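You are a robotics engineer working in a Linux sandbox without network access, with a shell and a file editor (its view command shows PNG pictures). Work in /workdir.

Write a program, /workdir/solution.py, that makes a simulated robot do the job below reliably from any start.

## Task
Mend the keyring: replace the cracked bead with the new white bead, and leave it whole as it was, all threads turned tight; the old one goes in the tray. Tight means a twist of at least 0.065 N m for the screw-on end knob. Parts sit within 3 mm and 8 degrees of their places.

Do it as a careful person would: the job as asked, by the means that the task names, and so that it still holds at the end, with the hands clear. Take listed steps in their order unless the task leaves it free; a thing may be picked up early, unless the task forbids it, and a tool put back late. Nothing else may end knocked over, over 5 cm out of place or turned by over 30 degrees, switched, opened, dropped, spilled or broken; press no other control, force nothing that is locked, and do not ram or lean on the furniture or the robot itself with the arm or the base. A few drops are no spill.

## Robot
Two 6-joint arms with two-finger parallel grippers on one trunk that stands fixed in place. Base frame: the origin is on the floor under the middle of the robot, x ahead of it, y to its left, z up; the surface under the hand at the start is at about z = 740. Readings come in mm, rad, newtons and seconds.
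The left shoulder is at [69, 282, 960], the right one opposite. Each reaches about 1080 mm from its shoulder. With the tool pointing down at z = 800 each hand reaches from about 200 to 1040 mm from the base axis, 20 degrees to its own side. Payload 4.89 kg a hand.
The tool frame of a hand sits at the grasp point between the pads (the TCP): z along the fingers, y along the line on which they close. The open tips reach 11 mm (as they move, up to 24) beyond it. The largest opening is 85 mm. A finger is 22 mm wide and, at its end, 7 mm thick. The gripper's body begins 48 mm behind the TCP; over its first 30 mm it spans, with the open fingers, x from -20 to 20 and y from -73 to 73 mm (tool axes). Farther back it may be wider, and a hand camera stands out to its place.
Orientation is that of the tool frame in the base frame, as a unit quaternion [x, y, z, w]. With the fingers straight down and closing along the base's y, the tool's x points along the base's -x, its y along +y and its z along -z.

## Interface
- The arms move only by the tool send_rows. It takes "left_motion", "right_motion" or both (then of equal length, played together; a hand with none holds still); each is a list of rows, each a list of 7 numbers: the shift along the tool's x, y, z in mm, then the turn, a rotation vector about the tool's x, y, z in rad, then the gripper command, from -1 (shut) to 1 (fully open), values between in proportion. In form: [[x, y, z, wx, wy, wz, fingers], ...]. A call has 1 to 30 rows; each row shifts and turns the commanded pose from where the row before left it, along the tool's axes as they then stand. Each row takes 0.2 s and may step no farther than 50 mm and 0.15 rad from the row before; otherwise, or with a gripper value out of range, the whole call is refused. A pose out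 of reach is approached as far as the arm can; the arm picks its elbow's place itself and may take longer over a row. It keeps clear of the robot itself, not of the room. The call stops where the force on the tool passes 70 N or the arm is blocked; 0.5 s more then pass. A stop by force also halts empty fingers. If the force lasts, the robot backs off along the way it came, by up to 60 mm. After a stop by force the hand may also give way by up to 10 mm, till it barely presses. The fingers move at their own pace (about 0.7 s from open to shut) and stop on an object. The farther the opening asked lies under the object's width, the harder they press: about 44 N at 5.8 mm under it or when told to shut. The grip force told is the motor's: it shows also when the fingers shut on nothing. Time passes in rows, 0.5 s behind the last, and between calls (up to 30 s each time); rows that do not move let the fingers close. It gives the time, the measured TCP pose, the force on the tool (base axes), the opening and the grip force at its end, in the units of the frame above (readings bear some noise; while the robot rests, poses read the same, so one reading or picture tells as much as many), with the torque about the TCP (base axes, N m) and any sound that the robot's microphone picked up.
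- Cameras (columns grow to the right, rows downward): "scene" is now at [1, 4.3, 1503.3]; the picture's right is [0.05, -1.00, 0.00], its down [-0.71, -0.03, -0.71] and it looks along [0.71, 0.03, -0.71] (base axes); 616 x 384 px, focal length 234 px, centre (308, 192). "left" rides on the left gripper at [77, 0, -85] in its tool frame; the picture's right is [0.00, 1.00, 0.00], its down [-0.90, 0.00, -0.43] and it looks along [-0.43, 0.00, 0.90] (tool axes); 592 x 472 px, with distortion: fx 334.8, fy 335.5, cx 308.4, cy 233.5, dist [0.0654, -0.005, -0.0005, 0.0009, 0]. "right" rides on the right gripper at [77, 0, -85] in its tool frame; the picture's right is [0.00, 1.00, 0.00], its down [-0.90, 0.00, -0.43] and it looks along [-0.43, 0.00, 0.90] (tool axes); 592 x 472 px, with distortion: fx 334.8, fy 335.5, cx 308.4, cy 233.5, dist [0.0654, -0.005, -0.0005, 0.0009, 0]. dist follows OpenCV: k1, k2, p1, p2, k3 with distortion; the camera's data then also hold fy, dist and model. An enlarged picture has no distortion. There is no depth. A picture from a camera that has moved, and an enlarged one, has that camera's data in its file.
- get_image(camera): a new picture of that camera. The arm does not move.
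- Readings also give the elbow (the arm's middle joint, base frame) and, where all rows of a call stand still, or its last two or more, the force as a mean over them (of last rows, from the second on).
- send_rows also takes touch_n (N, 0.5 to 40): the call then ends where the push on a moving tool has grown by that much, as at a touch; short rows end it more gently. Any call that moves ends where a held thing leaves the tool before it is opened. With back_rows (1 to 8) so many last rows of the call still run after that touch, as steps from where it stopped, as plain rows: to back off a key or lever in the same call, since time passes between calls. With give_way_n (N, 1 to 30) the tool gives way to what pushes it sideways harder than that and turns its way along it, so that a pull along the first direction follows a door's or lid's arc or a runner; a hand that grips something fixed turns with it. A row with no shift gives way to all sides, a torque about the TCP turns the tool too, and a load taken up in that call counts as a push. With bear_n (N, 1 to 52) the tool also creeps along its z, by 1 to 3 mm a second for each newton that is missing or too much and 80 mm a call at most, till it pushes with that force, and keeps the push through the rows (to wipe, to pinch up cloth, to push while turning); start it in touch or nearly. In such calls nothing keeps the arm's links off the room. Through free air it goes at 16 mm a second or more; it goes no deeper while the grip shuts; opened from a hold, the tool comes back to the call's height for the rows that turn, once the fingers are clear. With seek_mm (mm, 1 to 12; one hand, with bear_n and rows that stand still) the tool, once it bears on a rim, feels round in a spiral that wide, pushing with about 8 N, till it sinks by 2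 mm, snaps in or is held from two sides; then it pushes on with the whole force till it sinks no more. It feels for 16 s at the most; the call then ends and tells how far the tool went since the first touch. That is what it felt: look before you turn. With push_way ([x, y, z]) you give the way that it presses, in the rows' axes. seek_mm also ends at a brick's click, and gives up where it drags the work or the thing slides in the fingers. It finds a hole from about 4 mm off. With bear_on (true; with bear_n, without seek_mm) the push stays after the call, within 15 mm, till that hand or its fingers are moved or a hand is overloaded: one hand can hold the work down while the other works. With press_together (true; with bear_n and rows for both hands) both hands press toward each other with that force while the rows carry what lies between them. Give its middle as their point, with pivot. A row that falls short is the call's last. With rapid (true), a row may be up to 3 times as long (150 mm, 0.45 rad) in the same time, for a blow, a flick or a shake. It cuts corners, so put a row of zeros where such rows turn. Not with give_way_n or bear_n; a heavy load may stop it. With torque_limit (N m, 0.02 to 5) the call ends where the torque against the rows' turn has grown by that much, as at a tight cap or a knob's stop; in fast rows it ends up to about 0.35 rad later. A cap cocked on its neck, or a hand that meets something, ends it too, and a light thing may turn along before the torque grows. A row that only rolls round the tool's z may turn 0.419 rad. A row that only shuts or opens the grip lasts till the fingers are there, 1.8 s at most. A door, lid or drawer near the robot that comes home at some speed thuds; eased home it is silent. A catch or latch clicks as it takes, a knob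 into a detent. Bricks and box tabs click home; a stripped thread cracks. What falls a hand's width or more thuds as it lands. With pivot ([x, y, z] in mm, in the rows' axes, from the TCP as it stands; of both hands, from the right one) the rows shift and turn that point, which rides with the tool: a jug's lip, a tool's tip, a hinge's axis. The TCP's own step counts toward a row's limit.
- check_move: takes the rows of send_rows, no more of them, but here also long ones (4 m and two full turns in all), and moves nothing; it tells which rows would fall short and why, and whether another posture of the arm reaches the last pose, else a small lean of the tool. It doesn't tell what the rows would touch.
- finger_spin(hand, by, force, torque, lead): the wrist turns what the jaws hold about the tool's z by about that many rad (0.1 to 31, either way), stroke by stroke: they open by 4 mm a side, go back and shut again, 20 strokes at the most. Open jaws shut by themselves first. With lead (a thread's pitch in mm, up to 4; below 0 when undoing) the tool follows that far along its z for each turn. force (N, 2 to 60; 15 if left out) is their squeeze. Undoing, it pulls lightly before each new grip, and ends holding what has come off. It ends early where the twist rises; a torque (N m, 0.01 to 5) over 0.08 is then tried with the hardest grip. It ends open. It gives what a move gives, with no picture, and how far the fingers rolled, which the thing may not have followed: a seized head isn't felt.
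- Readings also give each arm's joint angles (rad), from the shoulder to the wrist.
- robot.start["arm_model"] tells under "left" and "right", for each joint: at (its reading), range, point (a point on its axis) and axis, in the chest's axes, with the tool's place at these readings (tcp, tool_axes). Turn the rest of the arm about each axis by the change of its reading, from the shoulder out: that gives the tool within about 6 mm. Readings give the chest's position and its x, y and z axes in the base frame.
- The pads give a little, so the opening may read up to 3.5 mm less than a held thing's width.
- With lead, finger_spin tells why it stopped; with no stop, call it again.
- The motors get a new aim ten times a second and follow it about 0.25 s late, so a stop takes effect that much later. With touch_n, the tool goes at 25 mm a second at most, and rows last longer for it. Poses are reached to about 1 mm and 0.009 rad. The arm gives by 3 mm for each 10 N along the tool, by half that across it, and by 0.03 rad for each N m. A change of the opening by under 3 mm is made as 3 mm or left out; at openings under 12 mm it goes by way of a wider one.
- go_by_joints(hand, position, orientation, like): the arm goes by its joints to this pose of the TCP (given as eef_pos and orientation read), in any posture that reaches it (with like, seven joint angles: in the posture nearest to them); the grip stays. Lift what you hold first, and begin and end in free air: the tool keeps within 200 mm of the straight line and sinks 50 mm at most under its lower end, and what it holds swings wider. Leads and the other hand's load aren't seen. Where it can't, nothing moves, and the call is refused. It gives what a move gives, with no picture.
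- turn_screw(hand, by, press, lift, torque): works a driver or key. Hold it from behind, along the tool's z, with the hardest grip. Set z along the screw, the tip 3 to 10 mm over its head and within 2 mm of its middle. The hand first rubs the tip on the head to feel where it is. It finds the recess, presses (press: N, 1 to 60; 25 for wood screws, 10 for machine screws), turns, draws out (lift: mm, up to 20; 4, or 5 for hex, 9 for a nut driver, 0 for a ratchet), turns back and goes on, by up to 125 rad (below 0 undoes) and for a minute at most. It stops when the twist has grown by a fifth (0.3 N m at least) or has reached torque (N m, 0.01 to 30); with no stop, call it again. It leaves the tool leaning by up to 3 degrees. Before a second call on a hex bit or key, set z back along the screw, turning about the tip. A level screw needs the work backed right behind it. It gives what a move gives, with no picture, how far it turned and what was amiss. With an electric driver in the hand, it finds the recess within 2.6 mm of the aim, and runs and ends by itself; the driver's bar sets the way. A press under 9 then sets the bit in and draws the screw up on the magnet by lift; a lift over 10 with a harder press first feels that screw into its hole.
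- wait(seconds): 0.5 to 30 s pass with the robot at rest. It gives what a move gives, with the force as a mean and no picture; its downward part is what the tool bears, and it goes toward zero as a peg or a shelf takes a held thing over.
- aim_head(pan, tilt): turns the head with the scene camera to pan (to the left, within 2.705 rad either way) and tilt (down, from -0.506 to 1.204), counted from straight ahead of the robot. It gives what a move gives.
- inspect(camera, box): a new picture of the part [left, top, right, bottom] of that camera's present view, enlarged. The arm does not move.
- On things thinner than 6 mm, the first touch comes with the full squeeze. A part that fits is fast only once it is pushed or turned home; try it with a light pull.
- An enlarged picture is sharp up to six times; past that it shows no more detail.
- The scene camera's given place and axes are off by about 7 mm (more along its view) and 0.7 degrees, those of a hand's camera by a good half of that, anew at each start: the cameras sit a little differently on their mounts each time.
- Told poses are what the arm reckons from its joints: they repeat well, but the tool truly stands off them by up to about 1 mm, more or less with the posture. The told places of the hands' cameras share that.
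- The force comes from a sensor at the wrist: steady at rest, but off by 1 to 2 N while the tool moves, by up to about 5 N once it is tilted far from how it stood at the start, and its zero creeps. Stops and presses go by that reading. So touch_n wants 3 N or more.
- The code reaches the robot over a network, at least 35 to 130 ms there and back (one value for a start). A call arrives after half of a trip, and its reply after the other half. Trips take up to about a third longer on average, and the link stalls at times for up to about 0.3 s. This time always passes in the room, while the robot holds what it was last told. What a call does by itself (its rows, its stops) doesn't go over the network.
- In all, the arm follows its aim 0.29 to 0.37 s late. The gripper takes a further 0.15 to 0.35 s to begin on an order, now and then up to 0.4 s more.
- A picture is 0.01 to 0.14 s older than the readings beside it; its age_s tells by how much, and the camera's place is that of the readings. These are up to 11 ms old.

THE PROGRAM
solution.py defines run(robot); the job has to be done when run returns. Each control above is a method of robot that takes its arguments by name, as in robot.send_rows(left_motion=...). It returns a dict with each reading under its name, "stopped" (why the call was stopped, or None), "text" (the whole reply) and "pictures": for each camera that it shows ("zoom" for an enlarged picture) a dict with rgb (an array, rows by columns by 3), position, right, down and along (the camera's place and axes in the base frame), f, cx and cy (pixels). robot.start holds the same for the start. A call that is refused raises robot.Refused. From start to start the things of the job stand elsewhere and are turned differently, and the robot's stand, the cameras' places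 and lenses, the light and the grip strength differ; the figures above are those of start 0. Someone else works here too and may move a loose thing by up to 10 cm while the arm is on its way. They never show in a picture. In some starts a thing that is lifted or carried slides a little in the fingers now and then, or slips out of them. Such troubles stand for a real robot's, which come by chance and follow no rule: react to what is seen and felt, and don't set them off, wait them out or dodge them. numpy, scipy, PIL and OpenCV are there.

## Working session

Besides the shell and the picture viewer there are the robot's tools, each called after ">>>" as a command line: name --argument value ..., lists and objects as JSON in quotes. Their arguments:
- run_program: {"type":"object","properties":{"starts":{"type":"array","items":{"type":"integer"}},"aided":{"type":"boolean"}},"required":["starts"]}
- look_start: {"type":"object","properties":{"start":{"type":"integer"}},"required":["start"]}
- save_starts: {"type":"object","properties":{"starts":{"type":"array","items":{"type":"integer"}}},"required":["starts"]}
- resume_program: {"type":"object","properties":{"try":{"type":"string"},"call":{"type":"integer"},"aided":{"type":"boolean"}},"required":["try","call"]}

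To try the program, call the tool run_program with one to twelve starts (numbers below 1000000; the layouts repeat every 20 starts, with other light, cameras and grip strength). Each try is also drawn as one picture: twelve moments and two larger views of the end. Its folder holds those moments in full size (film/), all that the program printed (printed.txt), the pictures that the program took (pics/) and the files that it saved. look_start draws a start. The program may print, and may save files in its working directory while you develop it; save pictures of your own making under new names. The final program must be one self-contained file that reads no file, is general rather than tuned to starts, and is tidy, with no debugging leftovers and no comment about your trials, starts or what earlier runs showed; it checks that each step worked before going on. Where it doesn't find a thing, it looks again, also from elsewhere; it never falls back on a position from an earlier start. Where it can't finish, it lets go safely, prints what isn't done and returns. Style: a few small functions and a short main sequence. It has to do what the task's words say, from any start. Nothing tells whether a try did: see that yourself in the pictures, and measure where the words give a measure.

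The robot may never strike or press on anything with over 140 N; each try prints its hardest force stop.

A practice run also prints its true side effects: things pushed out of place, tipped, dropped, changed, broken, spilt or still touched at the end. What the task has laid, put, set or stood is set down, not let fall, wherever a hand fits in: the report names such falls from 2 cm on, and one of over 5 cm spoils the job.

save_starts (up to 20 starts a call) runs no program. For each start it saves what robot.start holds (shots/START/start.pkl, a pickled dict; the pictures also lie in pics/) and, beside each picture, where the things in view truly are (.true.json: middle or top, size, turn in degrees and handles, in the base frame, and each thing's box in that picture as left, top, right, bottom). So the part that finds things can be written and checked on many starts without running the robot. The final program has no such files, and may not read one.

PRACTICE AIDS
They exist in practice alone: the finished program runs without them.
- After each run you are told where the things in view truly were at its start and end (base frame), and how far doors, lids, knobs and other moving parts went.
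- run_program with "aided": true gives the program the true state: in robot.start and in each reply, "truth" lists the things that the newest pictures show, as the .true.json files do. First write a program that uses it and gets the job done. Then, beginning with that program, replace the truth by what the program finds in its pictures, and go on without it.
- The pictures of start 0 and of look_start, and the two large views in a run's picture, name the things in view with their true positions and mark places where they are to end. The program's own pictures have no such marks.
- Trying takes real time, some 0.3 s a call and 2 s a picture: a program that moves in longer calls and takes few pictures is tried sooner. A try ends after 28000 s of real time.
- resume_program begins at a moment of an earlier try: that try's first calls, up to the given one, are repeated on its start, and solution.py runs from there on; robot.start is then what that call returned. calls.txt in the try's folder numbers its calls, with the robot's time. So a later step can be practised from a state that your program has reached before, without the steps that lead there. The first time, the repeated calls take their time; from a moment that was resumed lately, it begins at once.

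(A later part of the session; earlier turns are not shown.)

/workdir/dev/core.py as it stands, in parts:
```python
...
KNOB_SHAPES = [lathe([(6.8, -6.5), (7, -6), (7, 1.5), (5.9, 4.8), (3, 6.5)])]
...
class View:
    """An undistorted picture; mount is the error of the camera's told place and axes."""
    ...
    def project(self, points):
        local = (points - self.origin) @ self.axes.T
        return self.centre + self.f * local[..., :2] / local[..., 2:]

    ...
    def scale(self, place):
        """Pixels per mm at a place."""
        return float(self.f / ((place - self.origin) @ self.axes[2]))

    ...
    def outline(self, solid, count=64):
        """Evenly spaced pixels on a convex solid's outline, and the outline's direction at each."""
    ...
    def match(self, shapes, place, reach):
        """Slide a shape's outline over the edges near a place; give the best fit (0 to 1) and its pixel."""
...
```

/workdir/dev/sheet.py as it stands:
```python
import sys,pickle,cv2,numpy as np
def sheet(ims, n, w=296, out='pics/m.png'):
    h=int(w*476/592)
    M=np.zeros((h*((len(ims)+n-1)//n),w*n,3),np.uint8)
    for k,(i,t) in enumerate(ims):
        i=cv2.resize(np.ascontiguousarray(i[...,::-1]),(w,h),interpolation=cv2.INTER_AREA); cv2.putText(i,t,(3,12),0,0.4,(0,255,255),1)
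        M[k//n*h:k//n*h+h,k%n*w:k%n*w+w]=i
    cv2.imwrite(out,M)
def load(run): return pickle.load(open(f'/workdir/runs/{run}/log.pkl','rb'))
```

```bash
cd /workdir; head -22 runs/011_start6/out.txt | cut -c1-200; echo; sed 's/pos \[[^]]*\] res/res/; s/grasp None//' runs/011_start1/out.txt | grep -v "sight_knob\|choose_pose.*None\|^ *match(\(RONDELLE\|BEAD\|KNOB\)_SHAPES.*,8)\|^ *take\|^remove\|^ *pick\|^ *spot_part" | tr -s ' ' | cut -c1-190 | head -150
```

```text
  spot_holder(view,[1041.17   51.93  760.  ]) -> True t=8.0 #7 pos [ 499.7 -419.6 1129.4] res [-0.57  0.28 -0.7 ] gap 29.6 tip [872.82  54.88 850.  ] grasp None TRUE [852.0, 52.0, 805.0] yaw 0.0 tilt 
 spot_from_head() -> None t=8.0 #7 pos [ 499.7 -419.6 1129.4] res [-0.57  0.28 -0.7 ] gap 29.6 tip [872.82  54.88 850.  ] grasp None TRUE [852.0, 52.0, 805.0] yaw 0.0 tilt 0
  spot_holder(view,[872.82  54.88 850.  ]) -> True t=13.3 #10 pos [ 760.   -10.4 1035. ] res [-0.57  0.3   0.  ] gap 29.6 tip [849.85  56.36 850.  ] grasp None TRUE [852.0, 52.0, 805.0] yaw 0.0 tilt 0
 find_holder() -> None t=13.3 #10 pos [ 760.   -10.4 1035. ] res [-0.57  0.3   0.  ] gap 29.6 tip [849.85  56.36 850.  ] grasp None TRUE [852.0, 52.0, 805.0] yaw 0.0 tilt 0
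  match(KNOB_SHAPES,[849.85  56.36 850.5 ],20) -> (0.52,[274.74 212.9 ]) t=18.8 #13 
 sight_knob([0],20) -> None t=18.8 #13 pos [ 737.5  -10.9 1035.3] res [-1.03 -0.12  0.3 ] gap 29.6 tip [849.85  56.36 850.  ] grasp None TRUE [852.0, 52.0, 805.0] yaw 0.0 tilt 0
  match(KNOB_SHAPES,[849.85  56.36 850.5 ],20) -> (0.64,[319.3  268.57]) t=20.6 #15 
 sight_knob([1],20) -> None t=20.6 #15 pos [ 737.5  -10.8 1034.7] res [-1.03 -0.02 -0.3 ] gap 29.6 tip [849.85  56.36 850.  ] grasp None TRUE [852.0, 52.0, 805.0] yaw 0.0 tilt 0
  match(KNOB_SHAPES,[849.85  56.36 850.5 ],20) -> (0.50,[416.04 236.56]) t=22.4 #17 
 sight_knob([1],20) -> None t=22.4 #17 pos [ 737.6  -10.8 1034.7] res [-0.93 -0.02 -0.3 ] gap 29.6 tip [849.85  56.36 850.  ] grasp None TRUE [852.0, 52.0, 805.0] yaw 0.0 tilt 0
 calibrate([1],10) -> ! t=22.4 #17 tip [849.85  56.36 850.  ] mount [0. 0. 0.] [0. 0. 0.] miss [-3.46 -3.85]
find_keyring() -> ! t=22.4 #17 pos [ 737.6  -10.8 1034.7] res [-0.93 -0.02 -0.3 ] gap 29.6 tip [849.85  56.36 850.  ] grasp None TRUE [852.0, 52.0, 805.0] yaw 0.0 tilt 0
Trying again: the end knob is not in sight.
  spot_holder(view,[1041.17   51.93  760.  ]) -> True t=29.3 #24 pos [ 499.6 -420.2 1129.7] res [-0.67 -0.32 -0.4 ] gap 29.6 tip [872.96  54.94 850.  ] grasp None TRUE [852.0, 52.0, 805.0] yaw 0.0 til
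 spot_from_head() -> None t=29.3 #24 pos [ 499.6 -420.2 1129.7] res [-0.67 -0.32 -0.4 ] gap 29.6 tip [872.96  54.94 850.  ] grasp None TRUE [852.0, 52.0, 805.0] yaw 0.0 tilt 0
  spot_holder(view,[872.96  54.94 850.  ]) -> True t=34.7 #27 pos [ 759.5  -10.3 1034.7] res [-1.21  0.34 -0.3 ] gap 29.6 tip [850.22  56.88 850.  ] grasp None TRUE [852.0, 52.0, 805.0] yaw 0.0 tilt 0
 find_holder() -> None t=34.7 #27 pos [ 759.5  -10.3 1034.7] res [-1.21  0.34 -0.3 ] gap 29.6 tip [850.22  56.88 850.  ] grasp None TRUE [852.0, 52.0, 805.0] yaw 0.0 tilt 0
  match(KNOB_SHAPES,[850.22  56.88 850.5 ],20) -> (0.53,[278.21 207.86]) t=40.1 #30 
 sight_knob([0],20) -> None t=40.1 #30 pos [ 737.4   -9.7 1035.2] res [-1.52  0.59  0.2 ] gap 29.6 tip [850.22  56.88 850.  ] grasp None TRUE [852.0, 52.0, 805.0] yaw 0.0 tilt 0
  match(KNOB_SHAPES,[850.22  56.88 850.5 ],20) -> (0.64,[317.56 260.4 ]) t=42.0 #32 
 sight_knob([1],20) -> None t=42.0 #32 pos [ 737.4   -9.6 1034.5] res [-1.52  0.69 -0.5 ] gap 29.6 tip [850.22  56.88 850.  ] grasp None TRUE [852.0, 52.0, 805.0] yaw 0.0 tilt 0
  match(KNOB_SHAPES,[850.22  56.88 850.5 ],20) -> (0.50,[408.68 240.37]) t=43.9 #34 

 spot_holder(view,[971.8 44.74 760. ]) -> True t=8.4 #7 res [0.1 0. 0.4] gap 30.0 tip [804.7 47.24 850. ] TRUE [802.0, 52.0, 805.0] yaw 0.0 tilt 0
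 spot_from_head() -> None t=8.4 #7 res [0.1 0. 0.4] gap 30.0 tip [804.7 47.24 850. ] TRUE [802.0, 52.0, 805.0] yaw 0.0 tilt 0
 spot_holder(view,[804.7 47.24 850. ]) -> True t=13.9 #10 res [-0.07 0.14 0.7 ] gap 30.0 tip [802.64 51.31 850. ] TRUE [802.0, 52.0, 805.0] yaw 0.0 tilt 0
 find_holder() -> None t=13.9 #10 res [-0.07 0.14 0.7 ] gap 30.0 tip [802.64 51.31 850. ] TRUE [802.0, 52.0, 805.0] yaw 0.0 tilt 0
 match(KNOB_SHAPES,[802.64 51.31 850.5 ],20) -> (0.71,[284.16 231.41]) t=19.8 #13 
 match(KNOB_SHAPES,[802.64 51.31 850.5 ],20) -> (0.81,[323.61 253.47]) t=21.9 #15 
 match(KNOB_SHAPES,[802.64 51.31 850.5 ],20) -> (0.55,[393.82 213.89]) t=23.9 #17 
 calibrate([3],10) -> None t=23.9 #17 tip [807.36 53.56 849.9 ] mount [-1.84 0.08 0.13] [0.41 0.41 0.13] miss [-0.05 -0.06 0.11 0.04 -0.07 0.02]
 match(KNOB_SHAPES,[807.36 53.56 850.4 ],10) -> (0.51,[294.04 266.53]) t=28.7 #21 
 match(KNOB_SHAPES,[807.36 53.56 850.4 ],10) -> (0.48,[301.94 208.6 ]) t=30.9 #23 
 match(KNOB_SHAPES,[807.36 53.56 850.4 ],10) -> (0.48,[362.81 215.55]) t=32.9 #25 
 match(KNOB_SHAPES,[807.36 53.56 850.4 ],10) -> (0.54,[352.53 273.45]) t=35.1 #27 
 calibrate([3],10) -> None t=35.1 #27 tip [807.42 53.6 849.79] mount [-1.84 0.06 0.09] [0.41 0.41 0.13] miss [-0.05 -0.06 0.11 0.04 -0.07 0.02]
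 feel_down(868.49) -> True t=43.7 #31 pos [807.1 54.1 888.8] F [0.0, -0.3, 0.9]
 calibrate([3],0.01) -> None t=43.7 #31 tip [803.95 51.46 858.1 ] mount [-1.74 1.99 0.98] [0.45 0.41 0.14] miss [-0.05 -0.04 0.1 0.01 -0.06 0.03]
 measure_keyring([3]) -> None t=48.4 #34 res [ 0.25 -0.16 -0.2 ] gap 30.0 tip [803.95 51.46 858.1 ] TRUE [802.0, 52.0, 805.0] yaw 0.0 tilt 0
find_keyring() -> None t=48.4 #34 res [ 0.25 -0.16 -0.2 ] gap 30.0 tip [803.95 51.46 858.1 ] TRUE [802.0, 52.0, 805.0] yaw 0.0 tilt 0
 blobs(white,[-0.25 0.03 4.87],756.60) -> [8] t=53.3 #38 
 identify(white bead,[776.27 38.76 756.6 ]) -> None t=53.3 #39 res [ 0.67 0.22 -0.7 ] gap 30.0 tip [803.95 51.46 858.1 ] TRUE [710.0, 4.0, 756.0] yaw 135.0 tilt 0
 identify(white bead,[842.38 79.38 756.6 ]) -> None t=53.3 #40 res [ 0.67 0.22 -0.7 ] gap 30.0 tip [803.95 51.46 858.1 ] TRUE [710.0, 4.0, 756.0] yaw 135.0 tilt 0
 identify(white bead,[709.49 11.23 756.6 ]) -> [711.21 4.38 756.6 ] t=53.3 #41 res [ 0.67 0.22 -0.7 ] gap 30.0 tip [803.95 51.46 858.1 ] TRUE [710.0, 4.0, 756.0] yaw 135.0 tilt 0
find_part(white bead) -> None t=53.3 #41 res [ 0.67 0.22 -0.7 ] gap 30.0 tip [803.95 51.46 858.1 ] TRUE [710.0, 4.0, 756.0] yaw 135.0 tilt 0
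 stroke(2.80,-2.80,0.40) -> None t=70.7 #48 res [-0.45 0.14 -0.4 ] gap 14.0 tip [803.95 51.46 858.1 ] grasp [ 0. 0. 18.7] TRUE [802.0, 51.0, 859.0] yaw -39.0 tilt 1
 stroke(2.80,-2.80,0.40) -> None t=83.7 #53 res [-0.35 -0.16 0.1 ] gap 14.0 tip [803.95 51.46 858.1 ] grasp [ 0. 0. 18.7] TRUE [803.0, 51.0, 859.0] yaw -78.0 tilt 0
 stroke(2.80,-2.80,0.40) -> None t=96.6 #58 res [-0.35 0.04 -0.2 ] gap 14.0 tip [803.95 51.46 858.1 ] grasp [ 0. 0. 18.7] TRUE [804.0, 52.0, 860.0] yaw -118.0 tilt 0
 stroke(2.80,-2.80,0.40) -> None t=109.3 #63 res [-0.55 0.24 -0.4 ] gap 13.5 tip [803.95 51.46 858.1 ] grasp [ 0. 0. 18.7] TRUE [803.0, 52.0, 860.0] yaw -157.0 tilt 0
 stroke(2.80,-2.80,0.40) -> None t=121.9 #68 res [-0.65 0.54 -0.2 ] gap 13.5 tip [803.95 51.46 858.1 ] grasp [ 0. 0. 18.7] TRUE [803.0, 52.0, 861.0] yaw 164.0 tilt 0
 stroke(2.80,-2.80,0.40) -> None t=134.6 #73 res [-0.35 0.04 -0.4 ] gap 14.0 tip [803.95 51.46 858.1 ] grasp [ 0. 0. 18.7] TRUE [804.0, 52.0, 861.0] yaw 124.0 tilt 0
 stroke(2.80,-2.80,0.40) -> None t=147.0 #78 res [-0.45 0.44 -0.3 ] gap 13.5 tip [803.95 51.46 858.1 ] grasp [ 0. 0. 18.7] TRUE [803.0, 52.0, 861.0] yaw 85.0 tilt 0
 stroke(2.80,-2.80,0.40) -> None t=159.3 #83 res [-0.65 0.44 -0.2 ] gap 14.0 tip [803.95 51.46 858.1 ] grasp [ 0. 0. 18.7] TRUE [803.0, 52.0, 862.0] yaw 45.0 tilt 1
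 bicone_stayed() -> True t=160.9 #85 res [-0.75 0.44 -0.1 ] gap 14.0 tip [803.95 51.46 858.1 ] grasp [ 0. 0. 18.7] TRUE [803.0, 52.0, 805.0] yaw 2.0 tilt 0
 unscrew() -> False t=163.8 #86 res [-0.65 -0.06 -0.4 ] gap 14.0 tip [803.95 51.46 858.1 ] grasp [ 0. 0. 18.7] TRUE [803.0, 52.0, 805.0] yaw 2.0 tilt 0
 free_spot() -> [799.95 -3.54 748.1 ] t=165.8 #89 res [-0.55 0.14 -0.7 ] gap 14.0 tip [803.95 51.46 858.1 ] grasp [ 0. 0. 18.7] TRUE [803.0, 52.0, 805.0] yaw 2.0 tilt 0
 choose_pose([799.95 -3.54 754.6 ],[ 0. 0. 18.7],[11]) -> (1.50,0.00) t=165.8 #90 res [-0.55 0.14 -0.7 ] gap 14.0 tip [803.95 51.46 858.1 ] grasp [ 0. 0. 18.7] TRUE [803.0, 52.0, 805.0] yaw 
 feel_down(767.30) -> True t=177.5 #93 pos [799.8 -3.3 773.3] F [-0.3, -0.1, 1.5]
 lower([799.95 -3.54 754.6 ]) -> 0.00 t=177.5 #93 res [0. 0. 0.] gap 14.0 tip [803.95 51.46 858.1 ] grasp [ 0. 0. 18.7] TRUE [803.0, 52.0, 805.0] yaw 2.0 tilt 0
 identify(end knob,[799.95 -3.54 754.6 ]) -> [799.35 -3.5 754.6 ] t=181.0 #96 res [ 0.2 0.4 -0.3] gap 30.0 tip [803.95 51.46 858.1 ] grasp [ 0. 0. 18.7] TRUE [799.0, -3.0, 755.0] yaw -53.0 t
 set_aside(end knob) -> None t=181.0 #96 res [ 0.2 0.4 -0.3] gap 30.0 tip [803.95 51.46 858.1 ] grasp [ 0. 0. 18.7] TRUE [799.0, -3.0, 755.0] yaw -53.0 tilt 0
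 match(TIP_SHAPES,[803.95 51.46 858.1 ],4) -> (0.87,[339.26 199.74]) t=186.6 #99 
 sight_tip() -> None t=186.6 #99 res [-0.15 0.74 -0.3 ] gap 30.0 tip [803.3 52.52 858.1 ] grasp [ 0. 0. 18.7] TRUE [803.0, 52.0, 805.0] yaw 2.0 tilt 0
 match(BICONE_SHAPES,[803.3 52.52 843.1 ],5) -> (0.69,[330.38 202.66]) t=187.8 #101 
 sight_on_bar(bicone) -> [803.6 52.56 843.1 ] t=187.8 #101 res [0.2 0.68 0. ] gap 30.0 tip [803.3 52.52 858.1 ] grasp [ 0. 0. 18.7] TRUE [803.0, 52.0, 843.0] yaw 2.0 tilt 0
 feel_down(860.80) -> False t=193.0 #103 pos [803.1 53. 860.9] F [0.0, 0.3, 0.5]
 close_on(bicone,[803.6 52.56 843.1 ]) -> None t=195.9 #104 res [-0.5 0.44 0.2 ] gap 18.0 tip [803.3 52.52 858.1 ] grasp [-0.53 -0. 17.9 ] TRUE [803.0, 53.0, 843.0] yaw 2.0 tilt 0
 free_spot() -> [762.3 -5.48 748.1 ] t=199.3 #107 res [-0.6 0.68 0.2 ] gap 18.0 tip [803.3 52.52 858.1 ] grasp [-0.53 -0. 17.9 ] TRUE [803.0, 52.0, 805.0] yaw 2.0 tilt 0
 choose_pose([762.3 -5.48 757.1 ],[-0.53 -0. 17.9 ],[11]) -> (1.20,0.00) t=199.3 #108 res [-0.6 0.68 0.2 ] gap 18.0 tip [803.3 52.52 858.1 ] grasp [-0.53 -0. 17.9 ] TRUE [803.0, 52.0, 805.0]
 feel_down(769.00) -> True t=211.7 #111 pos [761.8 -5.7 775.2] F [-0.3, 0.1, 1.5]
 lower([762.3 -5.48 757.1 ]) -> 0.20 t=211.7 #111 res [0. 0. 0.] gap 18.0 tip [803.3 52.52 858.1 ] grasp [-0.53 -0. 17.9 ] TRUE [803.0, 52.0, 805.0] yaw 2.0 tilt 0
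 match(BICONE_SHAPES,[762.3 -5.48 757.1 ],8) -> (0.64,[342.18 206.19]) t=215.1 #114 
 identify(bicone,[762.3 -5.48 757.1 ]) -> [761.49 -5.47 757.1 ] t=215.1 #114 res [ 0. -0.1 -0.1] gap 29.5 tip [803.3 52.52 858.1 ] grasp [-0.53 -0. 17.9 ] TRUE [762.0, -6.0, 757.0] yaw 71.0 
 set_aside(bicone) -> None t=215.1 #114 res [ 0. -0.1 -0.1] gap 29.5 tip [803.3 52.52 858.1 ] grasp [-0.53 -0. 17.9 ] TRUE [762.0, -6.0, 757.0] yaw 71.0 tilt 0
 match(TIP_SHAPES,[803.3 52.52 858.1 ],4) -> (0.82,[329.38 203.69]) t=220.3 #117 
 sight_tip() -> None t=220.3 #117 res [ 0.1 0.18 -0.3 ] gap 29.5 tip [803.08 52.63 858.1 ] grasp [-0.53 -0. 17.9 ] TRUE [803.0, 52.0, 805.0] yaw 2.0 tilt 0
 match(RONDELLE_SHAPES,[803.08 52.63 830.1 ],5) -> (0.83,[329.41 204.14]) t=221.5 #119 
 sight_on_bar(rondelle) -> [803.36 52.5 830.1 ] t=221.5 #119 res [ 0.42 0.07 -0.4 ] gap 29.5 tip [803.08 52.63 858.1 ] grasp [-0.53 -0. 17.9 ] TRUE [803.0, 52.0, 830.0] yaw 2.0 tilt 0
 feel_down(850.80) -> False t=227.2 #121 pos [803.3 52.8 850.5] F [-0.7, 0.0, 0.7]
 close_on(rondelle,[803.36 52.5 830.1 ]) -> None t=229.2 #122 res [-0.16 0.3 -0.1 ] gap 14.0 tip [803.08 52.63 858.1 ] grasp [-0.21 -0. 20.6 ] TRUE [803.0, 53.0, 830.0] yaw 2.0 tilt 0
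 free_spot() -> [775.08 -47.37 748.1 ] t=233.1 #125 res [ 0.32 0.57 -0.9 ] gap 14.0 tip [803.08 52.63 858.1 ] grasp [-0.21 -0. 20.6 ] TRUE [803.0, 52.0, 805.0] yaw 2.0 tilt 0
 choose_pose([775.08 -47.37 752.1 ],[-0.21 -0. 20.6 ],[11]) -> (0.00,0.00) t=233.1 #126 res [ 0.32 0.57 -0.9 ] gap 14.0 tip [803.08 52.63 858.1 ] grasp [-0.21 -0. 20.6 ] TRUE [803.0, 52.0, 8
 feel_down(766.70) -> True t=243.9 #129 pos [774.5 -47.4 772.8] F [-0.3, 0.0, 1.4]
 lower([775.08 -47.37 752.1 ]) -> 0.10 t=243.9 #129 res [0. 0. 0.] gap 14.0 tip [803.08 52.63 858.1 ] grasp [-0.21 -0. 20.6 ] TRUE [803.0, 52.0, 805.0] yaw 2.0 tilt 0
 identify(rondelle,[775.08 -47.37 752.1 ]) -> [774.67 -46.96 752.1 ] t=247.4 #132 res [-0.4 0. -0.4] gap 30.0 tip [803.08 52.63 858.1 ] grasp [-0.21 -0. 20.6 ] TRUE [774.0, -47.0, 752.0] yaw
 set_aside(rondelle) -> None t=247.4 #132 res [-0.4 0. -0.4] gap 30.0 tip [803.08 52.63 858.1 ] grasp [-0.21 -0. 20.6 ] TRUE [774.0, -47.0, 752.0] yaw 2.0 tilt 0
 find_tray() -> None t=253.8 #136 res [-0.38 0.53 0.2 ] gap 30.0 tip [803.08 52.63 858.1 ] grasp [-0.21 -0. 20.6 ] TRUE [803.0, 52.0, 805.0] yaw 2.0 tilt 0
 match(TIP_SHAPES,[803.08 52.63 858.1 ],4) -> (0.83,[333.46 210.48]) t=257.6 #138 
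 sight_tip() -> None t=257.6 #138 res [ 0.12 0.57 -0.3 ] gap 30.0 tip [803.28 52.59 858.1 ] grasp [-0.21 -0. 20.6 ] TRUE [803.0, 52.0, 805.0] yaw 2.0 tilt 0
 match(BEAD_SHAPES,[803.28 52.59 817.6 ],5) -> (0.65,[335.02 199.79]) t=258.8 #140 
 sight_on_bar(cracked bead) -> [803.46 52.5 817.6 ] t=258.8 #140 res [-0.48 0.41 -0.3 ] gap 30.0 tip [803.28 52.59 858.1 ] grasp [-0.21 -0. 20.6 ] TRUE [803.0, 52.0, 817.0] yaw 2.0 tilt 0
 feel_down(835.30) -> False t=265.1 #142 pos [803.3 53. 835.5] F [-0.4, 0.1, 0.4]
 close_on(cracked bead,[803.46 52.5 817.6 ]) -> None t=267.1 #143 res [-0.16 0.5 0.3 ] gap 18.8 tip [803.28 52.59 858.1 ] grasp [-0.12 -0. 18. ] TRUE [803.0, 53.0, 817.0] yaw 2.0 tilt 0
 choose_pose([952.12 43.13 760.6 ],[-0.12 -0. 18. ],[49]) -> (0.48,0.48) t=270.3 #171 res [-0.16 0.8 0.4 ] gap 18.8 tip [803.28 52.59 858.1 ] grasp [-0.12 -0. 18. ] TRUE [803.0, 52.0, 805.0]
 feel_down(770.51) -> True t=284.5 #175 pos [944.4 39.3 778.6] F [-0.3, -0.5, 1.3]
 lower([952.12 43.13 760.6 ]) -> 2.09 t=284.5 #175 res [0. 0. 0.] gap 18.8 tip [803.28 52.59 858.1 ] grasp [-0.12 -0. 18. ] TRUE [803.0, 52.0, 805.0] yaw 1.0 tilt 0
 tray_holds_bead() -> True t=288.8 #178 res [ 0.2 0.1 -0.2] gap 30.0 tip [803.28 52.59 858.1 ] grasp [-0.12 -0. 18. ] TRUE [803.0, 52.0, 805.0] yaw 1.0 tilt 0
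discard(cracked bead) -> None t=288.8 #178 res [ 0.2 0.1 -0.2] gap 30.0 tip [803.28 52.59 858.1 ] grasp [-0.12 -0. 18. ] TRUE [958.0, 46.0, 760.0] yaw 29.0 tilt 0
 choose_pose([711.21 4.38 756.6 ],[ 0. 0. 17.7],[33]) -> (0.00,0) t=288.8 #179 res [ 0.2 0.1 -0.2] gap 30.0 tip [803.28 52.59 858.1 ] grasp [-0.12 -0. 18. ] TRUE [803.0, 52.0, 805.0] yaw 1.0
 blobs(white,[-0.25 0.03 4.87],756.60) -> [8] t=292.7 #182 
 identify(white bead,[707.02 1.48 756.6 ]) -> [710.52 4.21 756.6 ] t=292.7 #183 res [-0.41 0.42 0.1 ] gap 30.0 tip [803.28 52.59 858.1 ] grasp [-0.12 -0. 18. ] TRUE [710.0, 4.0, 756.0] yaw 1
 choose_pose([710.52 4.21 756.6 ],[ 0. 0. 17.7],[33],.) -> (0.00,0) t=292.7 #184 res [-0.41 0.42 0.1 ] gap 30.0 tip [803.28 52.59 858.1 ] grasp [-0.12 -0. 18. ] TRUE [803.0, 52.0, 805.0] yaw
 identify(white bead,[710.52 4.21 756.6 ]) -> None t=299.5 #187 res [0.08 0.19 1.4 ] gap 30.0 tip [803.28 52.59 858.1 ] grasp [-0.12 -0. 18. ] TRUE [660.0, 33.0, 756.0] yaw 133.0 tilt 0
refit(white bead) -> ! t=299.5 #187 res [0.08 0.19 1.4 ] gap 30.0 tip [803.28 52.59 858.1 ] grasp [-0.12 -0. 18. ] TRUE [660.0, 33.0, 756.0] yaw 133.0 tilt 0
Trying again: the white bead has moved.
 choose_pose([710.52 4.21 756.6 ],[ 0. 0. 17.7],[33]) -> (0.00,0) t=299.5 #188 res [0.08 0.19 1.4 ] gap 30.0 tip [803.28 52.59 858.1 ] grasp [-0.12 -0. 18. ] TRUE [803.0, 52.0, 805.0] yaw 1.
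 blobs(white,[-0.25 0.03 4.87],756.60) -> [8] t=303.1 #191 
 identify(white bead,[664.59 30.85 756.6 ]) -> [660.35 33.17 756.6 ] t=303.1 #192 res [0.48 0.29 0.7 ] gap 30.0 tip [803.28 52.59 858.1 ] grasp [-0.12 -0. 18. ] TRUE [660.0, 33.0, 756.0] yaw
 choose_pose([660.35 33.17 756.6 ],[ 0. 0. 17.7],[33],.) -> (0.00,0) t=303.1 #193 res [0.48 0.29 0.7 ] gap 30.0 tip [803.28 52.59 858.1 ] grasp [-0.12 -0. 18. ] TRUE [803.0, 52.0, 805.0] yaw
 identify(white bead,[660.35 33.17 756.6 ]) -> [660.39 33.06 756.6 ] t=310.2 #196 res [0.35 0.43 2.4 ] gap 30.0 tip [803.28 52.59 858.1 ] grasp [-0.12 -0. 18. ] TRUE [660.0, 33.0, 756.0] yaw
 feel_down(765.30) -> True t=316.7 #198 pos [660.8 33. 771.5] F [-0.7, 0.6, 1.2]
 close_on(white bead,[660.39 33.06 756.6 ]) -> None t=319.5 #200 res [-0.79 -0.06 0.2 ] gap 19.2 tip [803.28 52.59 858.1 ] grasp [-0.79 -0. 18.6 ] TRUE [660.0, 33.0, 758.0] yaw 133.0 tilt 1
 match(TIP_SHAPES,[803.28 52.59 858.1 ],4) -> (0.80,[332.97 199.1 ]) t=323.7 #203 
 sight_tip(.) -> None t=323.7 #203 res [-0.88 0.51 0.3 ] gap 18.8 tip [803.28 52.68 858.1 ] grasp [-0.79 -0. 18.6 ] TRUE [803.0, 52.0, 805.0] yaw 1.0 tilt 0
 match(BEAD_SHAPES,[803.19 53.17 887.8 ],7) -> (0.67,[336.69 222.38]) t=323.7 #204 
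 check_grasp(white bead) -> [-2.24 0.68 0. ] t=323.7 #204 res [-0.88 0.51 0.3 ] gap 18.8 tip [803.28 52.68 858.1 ] grasp [-0.79 -0. 18.6 ] TRUE [804.0, 53.0, 889.0] yaw 133.0 tilt 1
 feel_down(879.20) -> False t=330.7 #206 pos [801.2 52.5 879.3] F [-0.3, -0.1, 0.2]
 feel_down(830.20) -> True t=336.8 #208 pos [801.3 52.6 834.9] F [-0.2, -0.1, 1.5]
 lower([803.28 52.68 817.6 ]) -> -1.30 t=336.8 #208 res [0. 0. 0.] gap 18.8 tip [803.28 52.68 858.1 ] grasp [-1.91 0.68 18.6 ] TRUE [802.0, 52.0, 805.0] yaw 1.0 tilt 1
 thread(white bead) -> None t=338.7 #209 res [-0.1 0. 0. ] gap 30.0 tip [803.28 52.68 858.1 ] grasp [-1.91 0.68 18.6 ] TRUE [802.0, 53.0, 817.0] yaw 133.0 tilt 0
 match(BEAD_SHAPES,[803.28 52.68 817.6 ],5) -> (0.67,[336.75 191.64]) t=341.5 #212 
 sight_on_bar(white bead) -> [802.43 53.22 817.6 ] t=341.5 #212 res [-0.48 0.12 -0.2 ] gap 30.0 tip [803.28 52.68 858.1 ] grasp [-1.91 0.68 18.6 ] TRUE [802.0, 53.0, 817.0] yaw 133.0 tilt 0
refit(white bead) -> None t=341.5 #212 res [-0.48 0.12 -0.2 ] gap 30.0 tip [803.28 52.68 858.1 ] grasp [-1.91 0.68 18.6 ] TRUE [802.0, 53.0, 817.0] yaw 133.0 tilt 0
 choose_pose([775.08 -47.37 752.1 ],[ 0. 0. 20.7],[33]) -> (0.00,0) t=341.5 #213 res [-0.48 0.12 -0.2 ] gap 30.0 tip [803.28 52.68 858.1 ] grasp [-1.91 0.68 18.6 ] TRUE [803.0, 52.0, 805.0] 
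 blobs(gold,[-0.25 0.03 4.87],752.10) -> [2] t=343.3 #215 
 identify(rondelle,[774.39 -47.97 752.1 ]) -> [774.82 -47.25 752.1 ] t=343.3 #216 res [-0.18 0.07 0.3 ] gap 30.0 tip [803.28 52.68 858.1 ] grasp [-1.91 0.68 18.6 ] TRUE [803.0, 53.0, 805.0] 
 choose_pose([774.82 -47.25 752.1 ],[ 0. 0. 20.7],[33],.) -> (0.00,0) t=343.3 #217 res [-0.18 0.07 0.3 ] gap 30.0 tip [803.28 52.68 858.1 ] grasp [-1.91 0.68 18.6 ] TRUE [803.0, 52.0, 805.0]
 identify(rondelle,[774.82 -47.25 752.1 ]) -> [774.71 -46.83 752.1 ] t=350.1 #220 res [-0.42 0.25 0.3 ] gap 30.0 tip [803.28 52.68 858.1 ] grasp [-1.91 0.68 18.6 ] TRUE [774.0, -47.0, 752.0]
 feel_down(763.80) -> True t=355.7 #222 pos [774.3 -47.1 771.8] F [-0.6, 0.2, 1.5]
 close_on(rondelle,[774.71 -46.83 752.1 ]) -> None t=359.3 #224 res [ 0.69 -0.47 -0.1 ] gap 14.5 tip [803.28 52.68 858.1 ] grasp [ 0.69 0. 21.6 ] TRUE [774.0, -47.0, 754.0] yaw 2.0 tilt 8
 match(TIP_SHAPES,[803.28 52.68 858.1 ],4) -> (0.81,[331.25 197.45]) t=363.4 #227 
 sight_tip(.) -> None t=363.4 #227 res [-0.68 0.62 -0.5 ] gap 14.5 tip [802.64 52.73 858.1 ] grasp [ 0.69 0. 21.6 ] TRUE [803.0, 52.0, 805.0] yaw 1.0 tilt 0
 match(RONDELLE_SHAPES,[801.91 53.21 884. ],7) -> (0.71,[337.24 222.75]) t=363.4 #228 
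 check_grasp(rondelle) -> [-1.66 0.85 -0. ] t=363.4 #228 res [-0.68 0.62 -0.5 ] gap 14.5 tip [802.64 52.73 858.1 ] grasp [ 0.69 0. 21.6 ] TRUE [802.0, 53.0, 886.0] yaw 2.0 tilt 9
 feel_down(877.70) -> False t=370.4 #230 pos [802.6 52.7 876.6] F [-0.7, 0.0, 0.5]
 feel_down(845.70) -> True t=375.6 #232 pos [802.8 52.2 850.1] F [-0.1, 0.5, 1.3]
 lower([802.64 52.73 830.1 ]) -> -1.60 t=375.6 #232 res [0. 0. 0.] gap 14.5 tip [802.64 52.73 858.1 ] grasp [-0.14 0.85 21.6 ] TRUE [802.0, 52.0, 805.0] yaw 1.0 tilt 0
 thread(rondelle) -> None t=377.4 #233 res [0. 0. 0.] gap 30.5 tip [802.64 52.73 858.1 ] grasp [-0.14 0.85 21.6 ] TRUE [802.0, 52.0, 830.0] yaw 2.0 tilt 0
 match(RONDELLE_SHAPES,[802.64 52.73 830.1 ],5) -> (0.84,[330.32 200.52]) t=380.1 #236 
 sight_on_bar(rondelle) -> [802.2 52.59 830.1 ] t=380.1 #236 res [-0.04 -0.53 0. ] gap 30.5 tip [802.64 52.73 858.1 ] grasp [-0.14 0.85 21.6 ] TRUE [802.0, 52.0, 830.0] yaw 2.0 tilt 0
refit(rondelle) -> None t=380.1 #236 res [-0.04 -0.53 0. ] gap 30.5 tip [802.64 52.73 858.1 ] grasp [-0.14 0.85 21.6 ] TRUE [802.0, 52.0, 830.0] yaw 2.0 tilt 0
 choose_pose([762.3 -5.48 757.1 ],[ 0. 0. 17.7],[33]) -> (1.50,0) t=380.1 #237 res [-0.04 -0.53 0. ] gap 30.5 tip [802.64 52.73 858.1 ] grasp [-0.14 0.85 21.6 ] TRUE [802.0, 52.0, 805.0] yaw
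 blobs(blue,[-0.25 0.03 4.87],757.10) -> [1] t=383.4 #239 
 match(BICONE_SHAPES,[761.74 -6.76 757.1 ],8) -> (0.76,[330.17 210.89]) t=383.4 #240 
 identify(bicone,[761.74 -6.76 757.1 ]) -> [762.1 -6.13 757.1 ] t=383.4 #240 res [-0.7 -0.32 -0.1 ] gap 30.5 tip [802.64 52.73 858.1 ] grasp [-0.14 0.85 21.6 ] TRUE [802.0, 52.0, 792.0] yaw 
 choose_pose([762.1 -6.13 757.1 ],[ 0. 0. 17.7],[33],.) -> (0.60,0.40) t=383.4 #241 res [-0.7 -0.32 -0.1 ] gap 30.5 tip [802.64 52.73 858.1 ] grasp [-0.14 0.85 21.6 ] TRUE [802.0, 52.0, 805.
 match(BICONE_SHAPES,[762.1 -6.13 757.1 ],8) -> (0.75,[345.17 207.16]) t=391.5 #244 
 identify(bicone,[762.1 -6.13 757.1 ]) -> [761.91 -4.6 757.1 ] t=391.5 #244 res [-0.61 0.02 0.2 ] gap 30.5 tip [802.64 52.73 858.1 ] grasp [-0.14 0.85 21.6 ] TRUE [762.0, -6.0, 757.0] yaw 71
 feel_down(764.40) -> True t=396.6 #246 pos [755. -8.3 774. ] F [-0.3, -0.8, 1.2]
 close_on(bicone,[761.91 -4.6 757.1 ]) -> None t=399.4 #248 res [ 0.28 0.19 -0.2 ] gap 18.0 tip [802.64 52.73 858.1 ] grasp [ 2.12 0. 21.61] TRUE [761.0, -5.0, 758.0] yaw 69.0 tilt 4
 match(TIP_SHAPES,[802.64 52.73 858.1 ],4) -> (0.78,[335.7 203.65]) t=403.9 #251 
 sight_tip(.) -> None t=403.9 #251 res [-0.71 0.27 -0.1 ] gap 18.0 tip [802.98 53.35 858.1 ] grasp [ 2.12 0. 21.61] TRUE [802.0, 52.0, 805.0] yaw 1.0 tilt 0
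 match(BICONE_SHAPES,[799.35 52.95 885.33],7) -> (0.69,[339.09 224.87]) t=403.9 #252 
 check_grasp(bicone) -> [-2.55 1.22 1.11] t=403.9 #252 res [-0.71 0.27 -0.1 ] gap 18.0 tip [802.98 53.35 858.1 ] grasp [ 2.12 0. 21.61] TRUE [799.0, 53.0, 886.0] yaw 35.0 tilt 4
 feel_down(881.33) -> True t=409.9 #254 pos [794.4 51.9 886.3] F [-0.8, 0.1, 1.1]
 feel_down(881.33) -> False t=416.4 #256 pos [795.6 52.1 881.1] F [-1.1, 0.0, 0.5]
 feel_down(857.33) -> True t=421.6 #258 pos [795.9 52. 862.2] F [-0.7, -0.1, 1.3]
 lower([804.48 53.35 843.1 ]) -> -1.13 t=421.6 #258 res [0. 0. 0.] gap 18.0 tip [802.98 53.35 858.1 ] grasp [ 0.84 1.22 21.61] TRUE [802.0, 52.0, 805.0] yaw 1.0 tilt 1
 thread(bicone) -> None t=423.4 #259 res [0.1 0. 0. ] gap 30.0 tip [802.98 53.35 858.1 ] grasp [ 0.84 1.22 21.61] TRUE [802.0, 52.0, 843.0] yaw 34.0 tilt 0
 match(BICONE_SHAPES,[802.98 53.35 843.1 ],5) -> (0.76,[317.37 193.67]) t=426.3 #262 
 sight_on_bar(bicone) -> [802.15 52.04 843.1 ] t=426.3 #262 res [-0.08 -0.05 -0.7 ] gap 30.0 tip [802.98 53.35 858.1 ] grasp [ 0.84 1.22 21.61] TRUE [802.0, 52.0, 843.0] yaw 34.0 tilt 0
refit(bicone) -> None t=426.3 #262 res [-0.08 -0.05 -0.7 ] gap 30.0 tip [802.98 53.35 858.1 ] grasp [ 0.84 1.22 21.61] TRUE [802.0, 52.0, 843.0] yaw 34.0 tilt 0
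 choose_pose([799.95 -3.54 754.6 ],[ 0. 0. 18.7],[33]) -> (1.50,0.20) t=426.3 #263 res [-0.08 -0.05 -0.7 ] gap 30.0 tip [802.98 53.35 858.1 ] grasp [ 0.84 1.22 21.61] TRUE [802.0, 52.0, 805.
 blobs(gold,[-0.25 0.03 4.87],754.60) -> [4] t=429.7 #265 
 identify(end knob,[799.79 -4.12 754.6 ]) -> [799.36 -3.54 754.6 ] t=429.7 #266 res [-0.65 0.04 0.5 ] gap 30.0 tip [802.98 53.35 858.1 ] grasp [ 0.84 1.22 21.61] TRUE [799.0, -3.0, 755.0] ya
 choose_pose([799.36 -3.54 754.6 ],[ 0. 0. 18.7],[33],.) -> (1.50,0.20) t=429.7 #267 res [-0.65 0.04 0.5 ] gap 30.0 tip [802.98 53.35 858.1 ] grasp [ 0.84 1.22 21.61] TRUE [802.0, 52.0, 805.
 identify(end knob,[799.36 -3.54 754.6 ]) -> [799.09 -3.15 754.6 ] t=436.6 #270 res [-0.6 -0.15 0.77] gap 30.0 tip [802.98 53.35 858.1 ] grasp [ 0.84 1.22 21.61] TRUE [799.0, -3.0, 755.0] ya
 feel_down(763.93) -> True t=441.8 #272 pos [798. -7.6 773.5] F [-0.6, -0.8, 0.8]
 close_on(end knob,[799.09 -3.15 754.6 ]) -> None t=445.4 #274 res [-0.02 0.16 -0.2 ] gap 14.0 tip [802.98 53.35 858.1 ] grasp [ 0.78 -0. 21.48] TRUE [799.0, -3.0, 755.0] yaw -52.0 tilt 0
 match(TIP_SHAPES,[802.98 53.35 858.1 ],4) -> (0.80,[325.8 200.15]) t=451.2 #277 
 sight_tip(.) -> None t=451.2 #277 res [-0.47 1.25 0.4 ] gap 14.0 tip [802.36 52.69 858.1 ] grasp [ 0.78 -0. 21.48] TRUE [802.0, 52.0, 805.0] yaw 1.0 tilt 0
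 match(KNOB_SHAPES,[801.23 54.52 885.28],7) -> (0.65,[337.28 223.35]) t=451.2 #278 
 check_grasp(end knob) -> [-1.62 0.76 0.32] t=451.2 #278 res [-0.47 1.25 0.4 ] gap 14.0 tip [802.36 52.69 858.1 ] grasp [ 0.78 -0. 21.48] TRUE [802.0, 54.0, 886.0] yaw -138.0 tilt 0
```

```bash
cd /workdir && for s in 0 3; do grep -h "calibrate\|close_on\|check_grasp\|stroke(-1\|stroke(-2.*-> [0-9]" runs/011_start$s/out.txt | sed 's/ t=[0-9.]* / /; s/pos \[[^]]*\] res/res/; s/tip \[[^]]*\] grasp/grasp/' | tr -s ' ' | cut -c1-230; done; grep -h "stroke(-1\|stroke(-2.*-> [0-9]" runs/011_start1/out.txt | sed 's/ t=.*TRUE/ /'
cat > dev/lg.py <<'EOF'
import sys; sys.path.insert(0,'/workdir/dev')
import glob, json
from sheet import *
from core import *
np.set_printoptions(suppress=True, precision=2, linewidth=200)
def logs(run):
    L=load(run); files=sorted(glob.glob(f'/workdir/runs/{run}/pics/*_zoom.png'), key=lambda f:int(f.split('/')[-1].split('_')[0]))
    assert len(L)==len(files), (len(L),len(files))
    for e,f in zip(L,files): e['pic']['rgb']=np.ascontiguousarray(cv2.imread(f)[...,::-1]); e['file']=f
    return L
def over(v, shapes, place, px, mm=16):
    im=np.clip(v.rgb*1.2,0,255).astype(np.uint8).copy()
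    for p in v.outline(shapes[0]+place)[0]+px-v.project(place): cv2.circle(im,tuple(np.int32(p.round())),1,(0,255,0),-1)
    u,w=np.int32(px); h=int(mm*v.scale(place)); im=cv2.copyMakeBorder(im,600,600,600,600,cv2.BORDER_CONSTANT)
    return im[w+600-h:w+600+h,u+600-int(h*1.24):u+600+int(h*1.24)]
EOF
cat > dev/t_k.py <<'EOF'
from lg import *
ims=[]
for st,K in ((1,[802,52,858.5]),(6,[852,52,858.5]),(3,[752,2,858.5])):
    K=np.array(K)
    for e in [e for e in logs(f'011_start{st}') if 'sight_knob' in e['tag']][:7 if st==1 else 3]:
        v=View(e['pic']); r=[v.match([KNOB_SHAPES[0]*s],K,12) for s in (.94,.97,1,1.03,1.06)]
        print(st,np.array([x[0] for x in r])); ims.append((over(v,KNOB_SHAPES,K,r[2][1],13),str(st)))
sheet(ims[:12],4,w=360)
EOF
python3 dev/t_k.py
```

```text
 calibrate([3],10) -> None #17 tip [755.74 4.29 847.32] mount [0.77 0.85 0.38] [ 0.11 -0.38 -0.15] miss [ 0.08 0.04 -0.13 0.02 0.06 -0.06]
 calibrate([4],10) -> None #27 tip [751.67 2.12 854.18] mount [1.24 1.72 4.18] [ 0.17 -0.31 -0.04] miss [ 0.09 0.07 -0.16 0.01 0.07 -0.06 0.01 -0.01]
 calibrate([4],0.01) -> None #31 tip [751.65 2.16 857.8 ] mount [1.16 3.23 0.94] [ 0.18 -0.33 -0.02] miss [ 0.08 0.07 -0.16 0. 0.07 -0.06 0.01 0. ]
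 close_on(bicone,[751.91 2.58 842.8 ]) -> None #105 res [-0.11 -0.38 -0.8 ] gap 18.1 grasp [-0.15 0. 16.9 ] TRUE [752.0, 2.0, 843.0] yaw 2.0 tilt 1
 close_on(rondelle,[751.89 2.56 829.8 ]) -> None #123 res [-0.59 0.14 -0.3 ] gap 14.0 grasp [-0.59 -0. 20.4 ] TRUE [752.0, 3.0, 830.0] yaw 2.0 tilt 0
 close_on(cracked bead,[751.97 2.46 817.3 ]) -> None #144 res [-0.47 0.14 -0.1 ] gap 18.9 grasp [-0.47 -0. 17.6 ] TRUE [752.0, 2.0, 817.0] yaw 2.0 tilt 0
 close_on(white bead,[646.66 -72.33 756.3 ]) -> None #180 res [ 0.34 -0.57 -0.4 ] gap 17.6 grasp [ 0.37 0. 18.1 ] TRUE [647.0, -73.0, 757.0] yaw -24.0 tilt 0
 check_grasp(white bead) -> [-0.17 0.65 -0. ] #184 res [-0.66 0.43 0.3 ] gap 17.6 grasp [ 0.37 0. 18.1 ] TRUE [751.0, 3.0, 888.0] yaw -24.0 tilt 0
 close_on(rondelle,[725.51 -95.1 751.8 ]) -> None #204 res [ 0.09 -0.2 0.1 ] gap 14.3 grasp [ 0.22 0. 21.6 ] TRUE [726.0, -95.0, 754.0] yaw 3.0 tilt 9
 check_grasp(rondelle) -> [-1.25 0.48 0. ] #208 res [-0.72 0.12 -0.3 ] gap 14.3 grasp [ 0.22 0. 21.6 ] TRUE [750.0, 3.0, 886.0] yaw 3.0 tilt 9
 close_on(bicone,[708.27 -53.26 756.8 ]) -> None #228 res [ 0.02 0.05 -0.2 ] gap 18.1 grasp [ 1.92 -0. 21.72] TRUE [708.0, -54.0, 758.0] yaw 68.0 tilt 4
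 check_grasp(bicone) -> [-2.32 0.62 1.01] #232 res [-0.43 -0.04 0.4 ] gap 18.1 grasp [ 1.92 -0. 21.72] TRUE [748.0, 3.0, 887.0] yaw 34.0 tilt 4
 close_on(end knob,[744.66 -50.78 754.3 ]) -> None #254 res [-0.45 0.15 -0.3 ] gap 14.0 grasp [ 1.71 -0. 22.6 ] TRUE [744.0, -52.0, 755.0] yaw -52.0 tilt 1
 check_grasp(end knob) -> [-1.73 0.89 0.72] #258 res [-0.36 -1.39 0.7 ] gap 14.0 grasp [ 1.71 -0. 22.6 ] TRUE [749.0, 1.0, 886.0] yaw -138.0 tilt 1
 stroke(-2.80,2.80,-0.45) -> 5.08 #301 res [0. 0. 0.] gap 14.0 grasp [ 0.85 0.89 22.6 ] TRUE [752.0, 2.0, 858.0] yaw 167.0 tilt 0
 stroke(-1.10,1.10,0) -> 0.35 #306 res [0. 0. 0.] gap 14.0 grasp [ 0.85 0.89 22.6 ] TRUE [752.0, 2.0, 858.0] yaw 147.0 tilt 0
 calibrate([3],10) -> None #17 tip [754.09 3. 852.7 ] mount [-2.4 -0.82 -0.32] [0.03 0.31 0.07] miss [-0. -0.01 0.01 0.02 -0.01 -0.01]
 calibrate([7],10) -> None #27 tip [751.65 2.33 855.85] mount [-4.25 0.67 2.02] [-0.15 -0.06 0.27] miss [ 0.01 -0.1 0.09 0.08 -0.09 -0.06 -0.2 0.01 0.13 0.1 -0.11 0.02 0.14 -0.05]
 calibrate([7],0.01) -> None #31 tip [751.65 2.32 857.7 ] mount [-4.24 1.47 0.36] [-0.14 -0.06 0.27] miss [ 0.01 -0.11 0.09 0.08 -0.08 -0.06 -0.2 0.01 0.13 0.1 -0.11 0.02 0.14 -0.05]
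 close_on(bicone,[751.17 2.27 842.7 ]) -> None #107 res [-0.77 0.03 -0.5 ] gap 18.0 grasp [-0.77 0. 17.2 ] TRUE [752.0, 2.0, 843.0] yaw 2.0 tilt 0
 close_on(rondelle,[751.3 2.28 829.7 ]) -> None #125 res [-1.1 0.12 0.5 ] gap 13.9 grasp [-1.06 -0. 21.2 ] TRUE [752.0, 2.0, 830.0] yaw 2.0 tilt 1
 close_on(cracked bead,[751.31 2.31 817.2 ]) -> None #146 res [-0.91 0.19 0.6 ] gap 18.9 grasp [-0.84 -0. 18.3 ] TRUE [752.0, 2.0, 817.0] yaw 2.0 tilt 0
 close_on(white bead,[626.7 -2.51 756.2 ]) -> None #182 res [-0.3 0.01 -0.6 ] gap 18.9 grasp [-0.34 -0. 17.8 ] TRUE [627.0, -2.0, 757.0] yaw 0.0 tilt 1
 check_grasp(white bead) -> [ 0.1 -0.03 0. ] #186 res [-0.48 0.1 0.3 ] gap 18.9 grasp [-0.34 -0. 17.8 ] TRUE [751.0, 3.0, 888.0] yaw 0.0 tilt 1
 close_on(rondelle,[685.59 -35.36 751.7 ]) -> None #206 res [-0.19 -0.54 0. ] gap 13.9 grasp [-0.19 0. 21.5 ] TRUE [686.0, -36.0, 753.0] yaw 3.0 tilt 1
 check_grasp(rondelle) -> [-0.73 -0.12 -0. ] #210 res [ 0.11 -0.15 -0.3 ] gap 13.9 grasp [-0.19 0. 21.5 ] TRUE [752.0, 2.0, 885.0] yaw 3.0 tilt 1
 close_on(bicone,[717.97 -56.27 756.7 ]) -> None #230 res [-0.07 0.27 0.1 ] gap 16.4 grasp [-0.25 -0. 18.7 ] TRUE [718.0, -56.0, 758.0] yaw 71.0 tilt 0
 check_grasp(bicone) -> [-1. 0.02 0. ] #234 res [-0.29 0.2 -0.2 ] gap 16.4 grasp [-0.25 -0. 18.7 ] TRUE [751.0, 2.0, 888.0] yaw 157.0 tilt 0
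 close_on(end knob,[754.4 -53.69 754.2 ]) -> None #254 res [ 0.16 0.69 -0.4 ] gap 13.9 grasp [ 1.22 0. 21.08] TRUE [754.0, -54.0, 755.0] yaw -51.0 tilt 1
 check_grasp(end knob) -> [-1.26 0.33 0.25] #258 res [ 0.03 0.86 -0.1 ] gap 13.9 grasp [ 1.22 0. 21.08] TRUE [750.0, 3.0, 886.0] yaw -136.0 tilt 1
 stroke(-2.80,2.80,-0.45) -> 5.06 #301 res [0. 0. 0.] gap 13.6 grasp [ 0.59 0.33 21.08] TRUE [752.0, 2.0, 858.0] yaw 179.0 tilt 0
 stroke(-1.10,1.10,0) -> 0.27 #306 res [0. 0. 0.] gap 13.9 grasp [ 0.59 0.33 21.08] TRUE [751.0, 2.0, 858.0] yaw 164.0 tilt 0
 stroke(-2.80,2.80,-0.45) -> 5.52  [803.0, 52.0, 858.0] yaw 157.0 tilt 1
 stroke(-1.10,1.10,0) -> 0.25  [803.0, 52.0, 858.0] yaw 143.0 tilt 1
1 [0.49 0.69 0.86 0.64 0.43]
1 [0.59 0.78 0.85 0.57 0.41]
1 [0.47 0.58 0.85 0.72 0.44]
1 [0.49 0.53 0.79 0.75 0.45]
1 [0.47 0.59 0.86 0.73 0.48]
1 [0.47 0.55 0.83 0.74 0.49]
1 [0.52 0.56 0.82 0.76 0.47]
6 [0.5  0.59 0.85 0.67 0.42]
6 [0.59 0.59 0.85 0.74 0.44]
6 [0.52 0.48 0.63 0.81 0.6 ]
3 [0.58 0.85 0.8  0.51 0.42]
3 [0.64 0.88 0.81 0.51 0.42]
3 [0.54 0.8  0.83 0.54 0.43]
```

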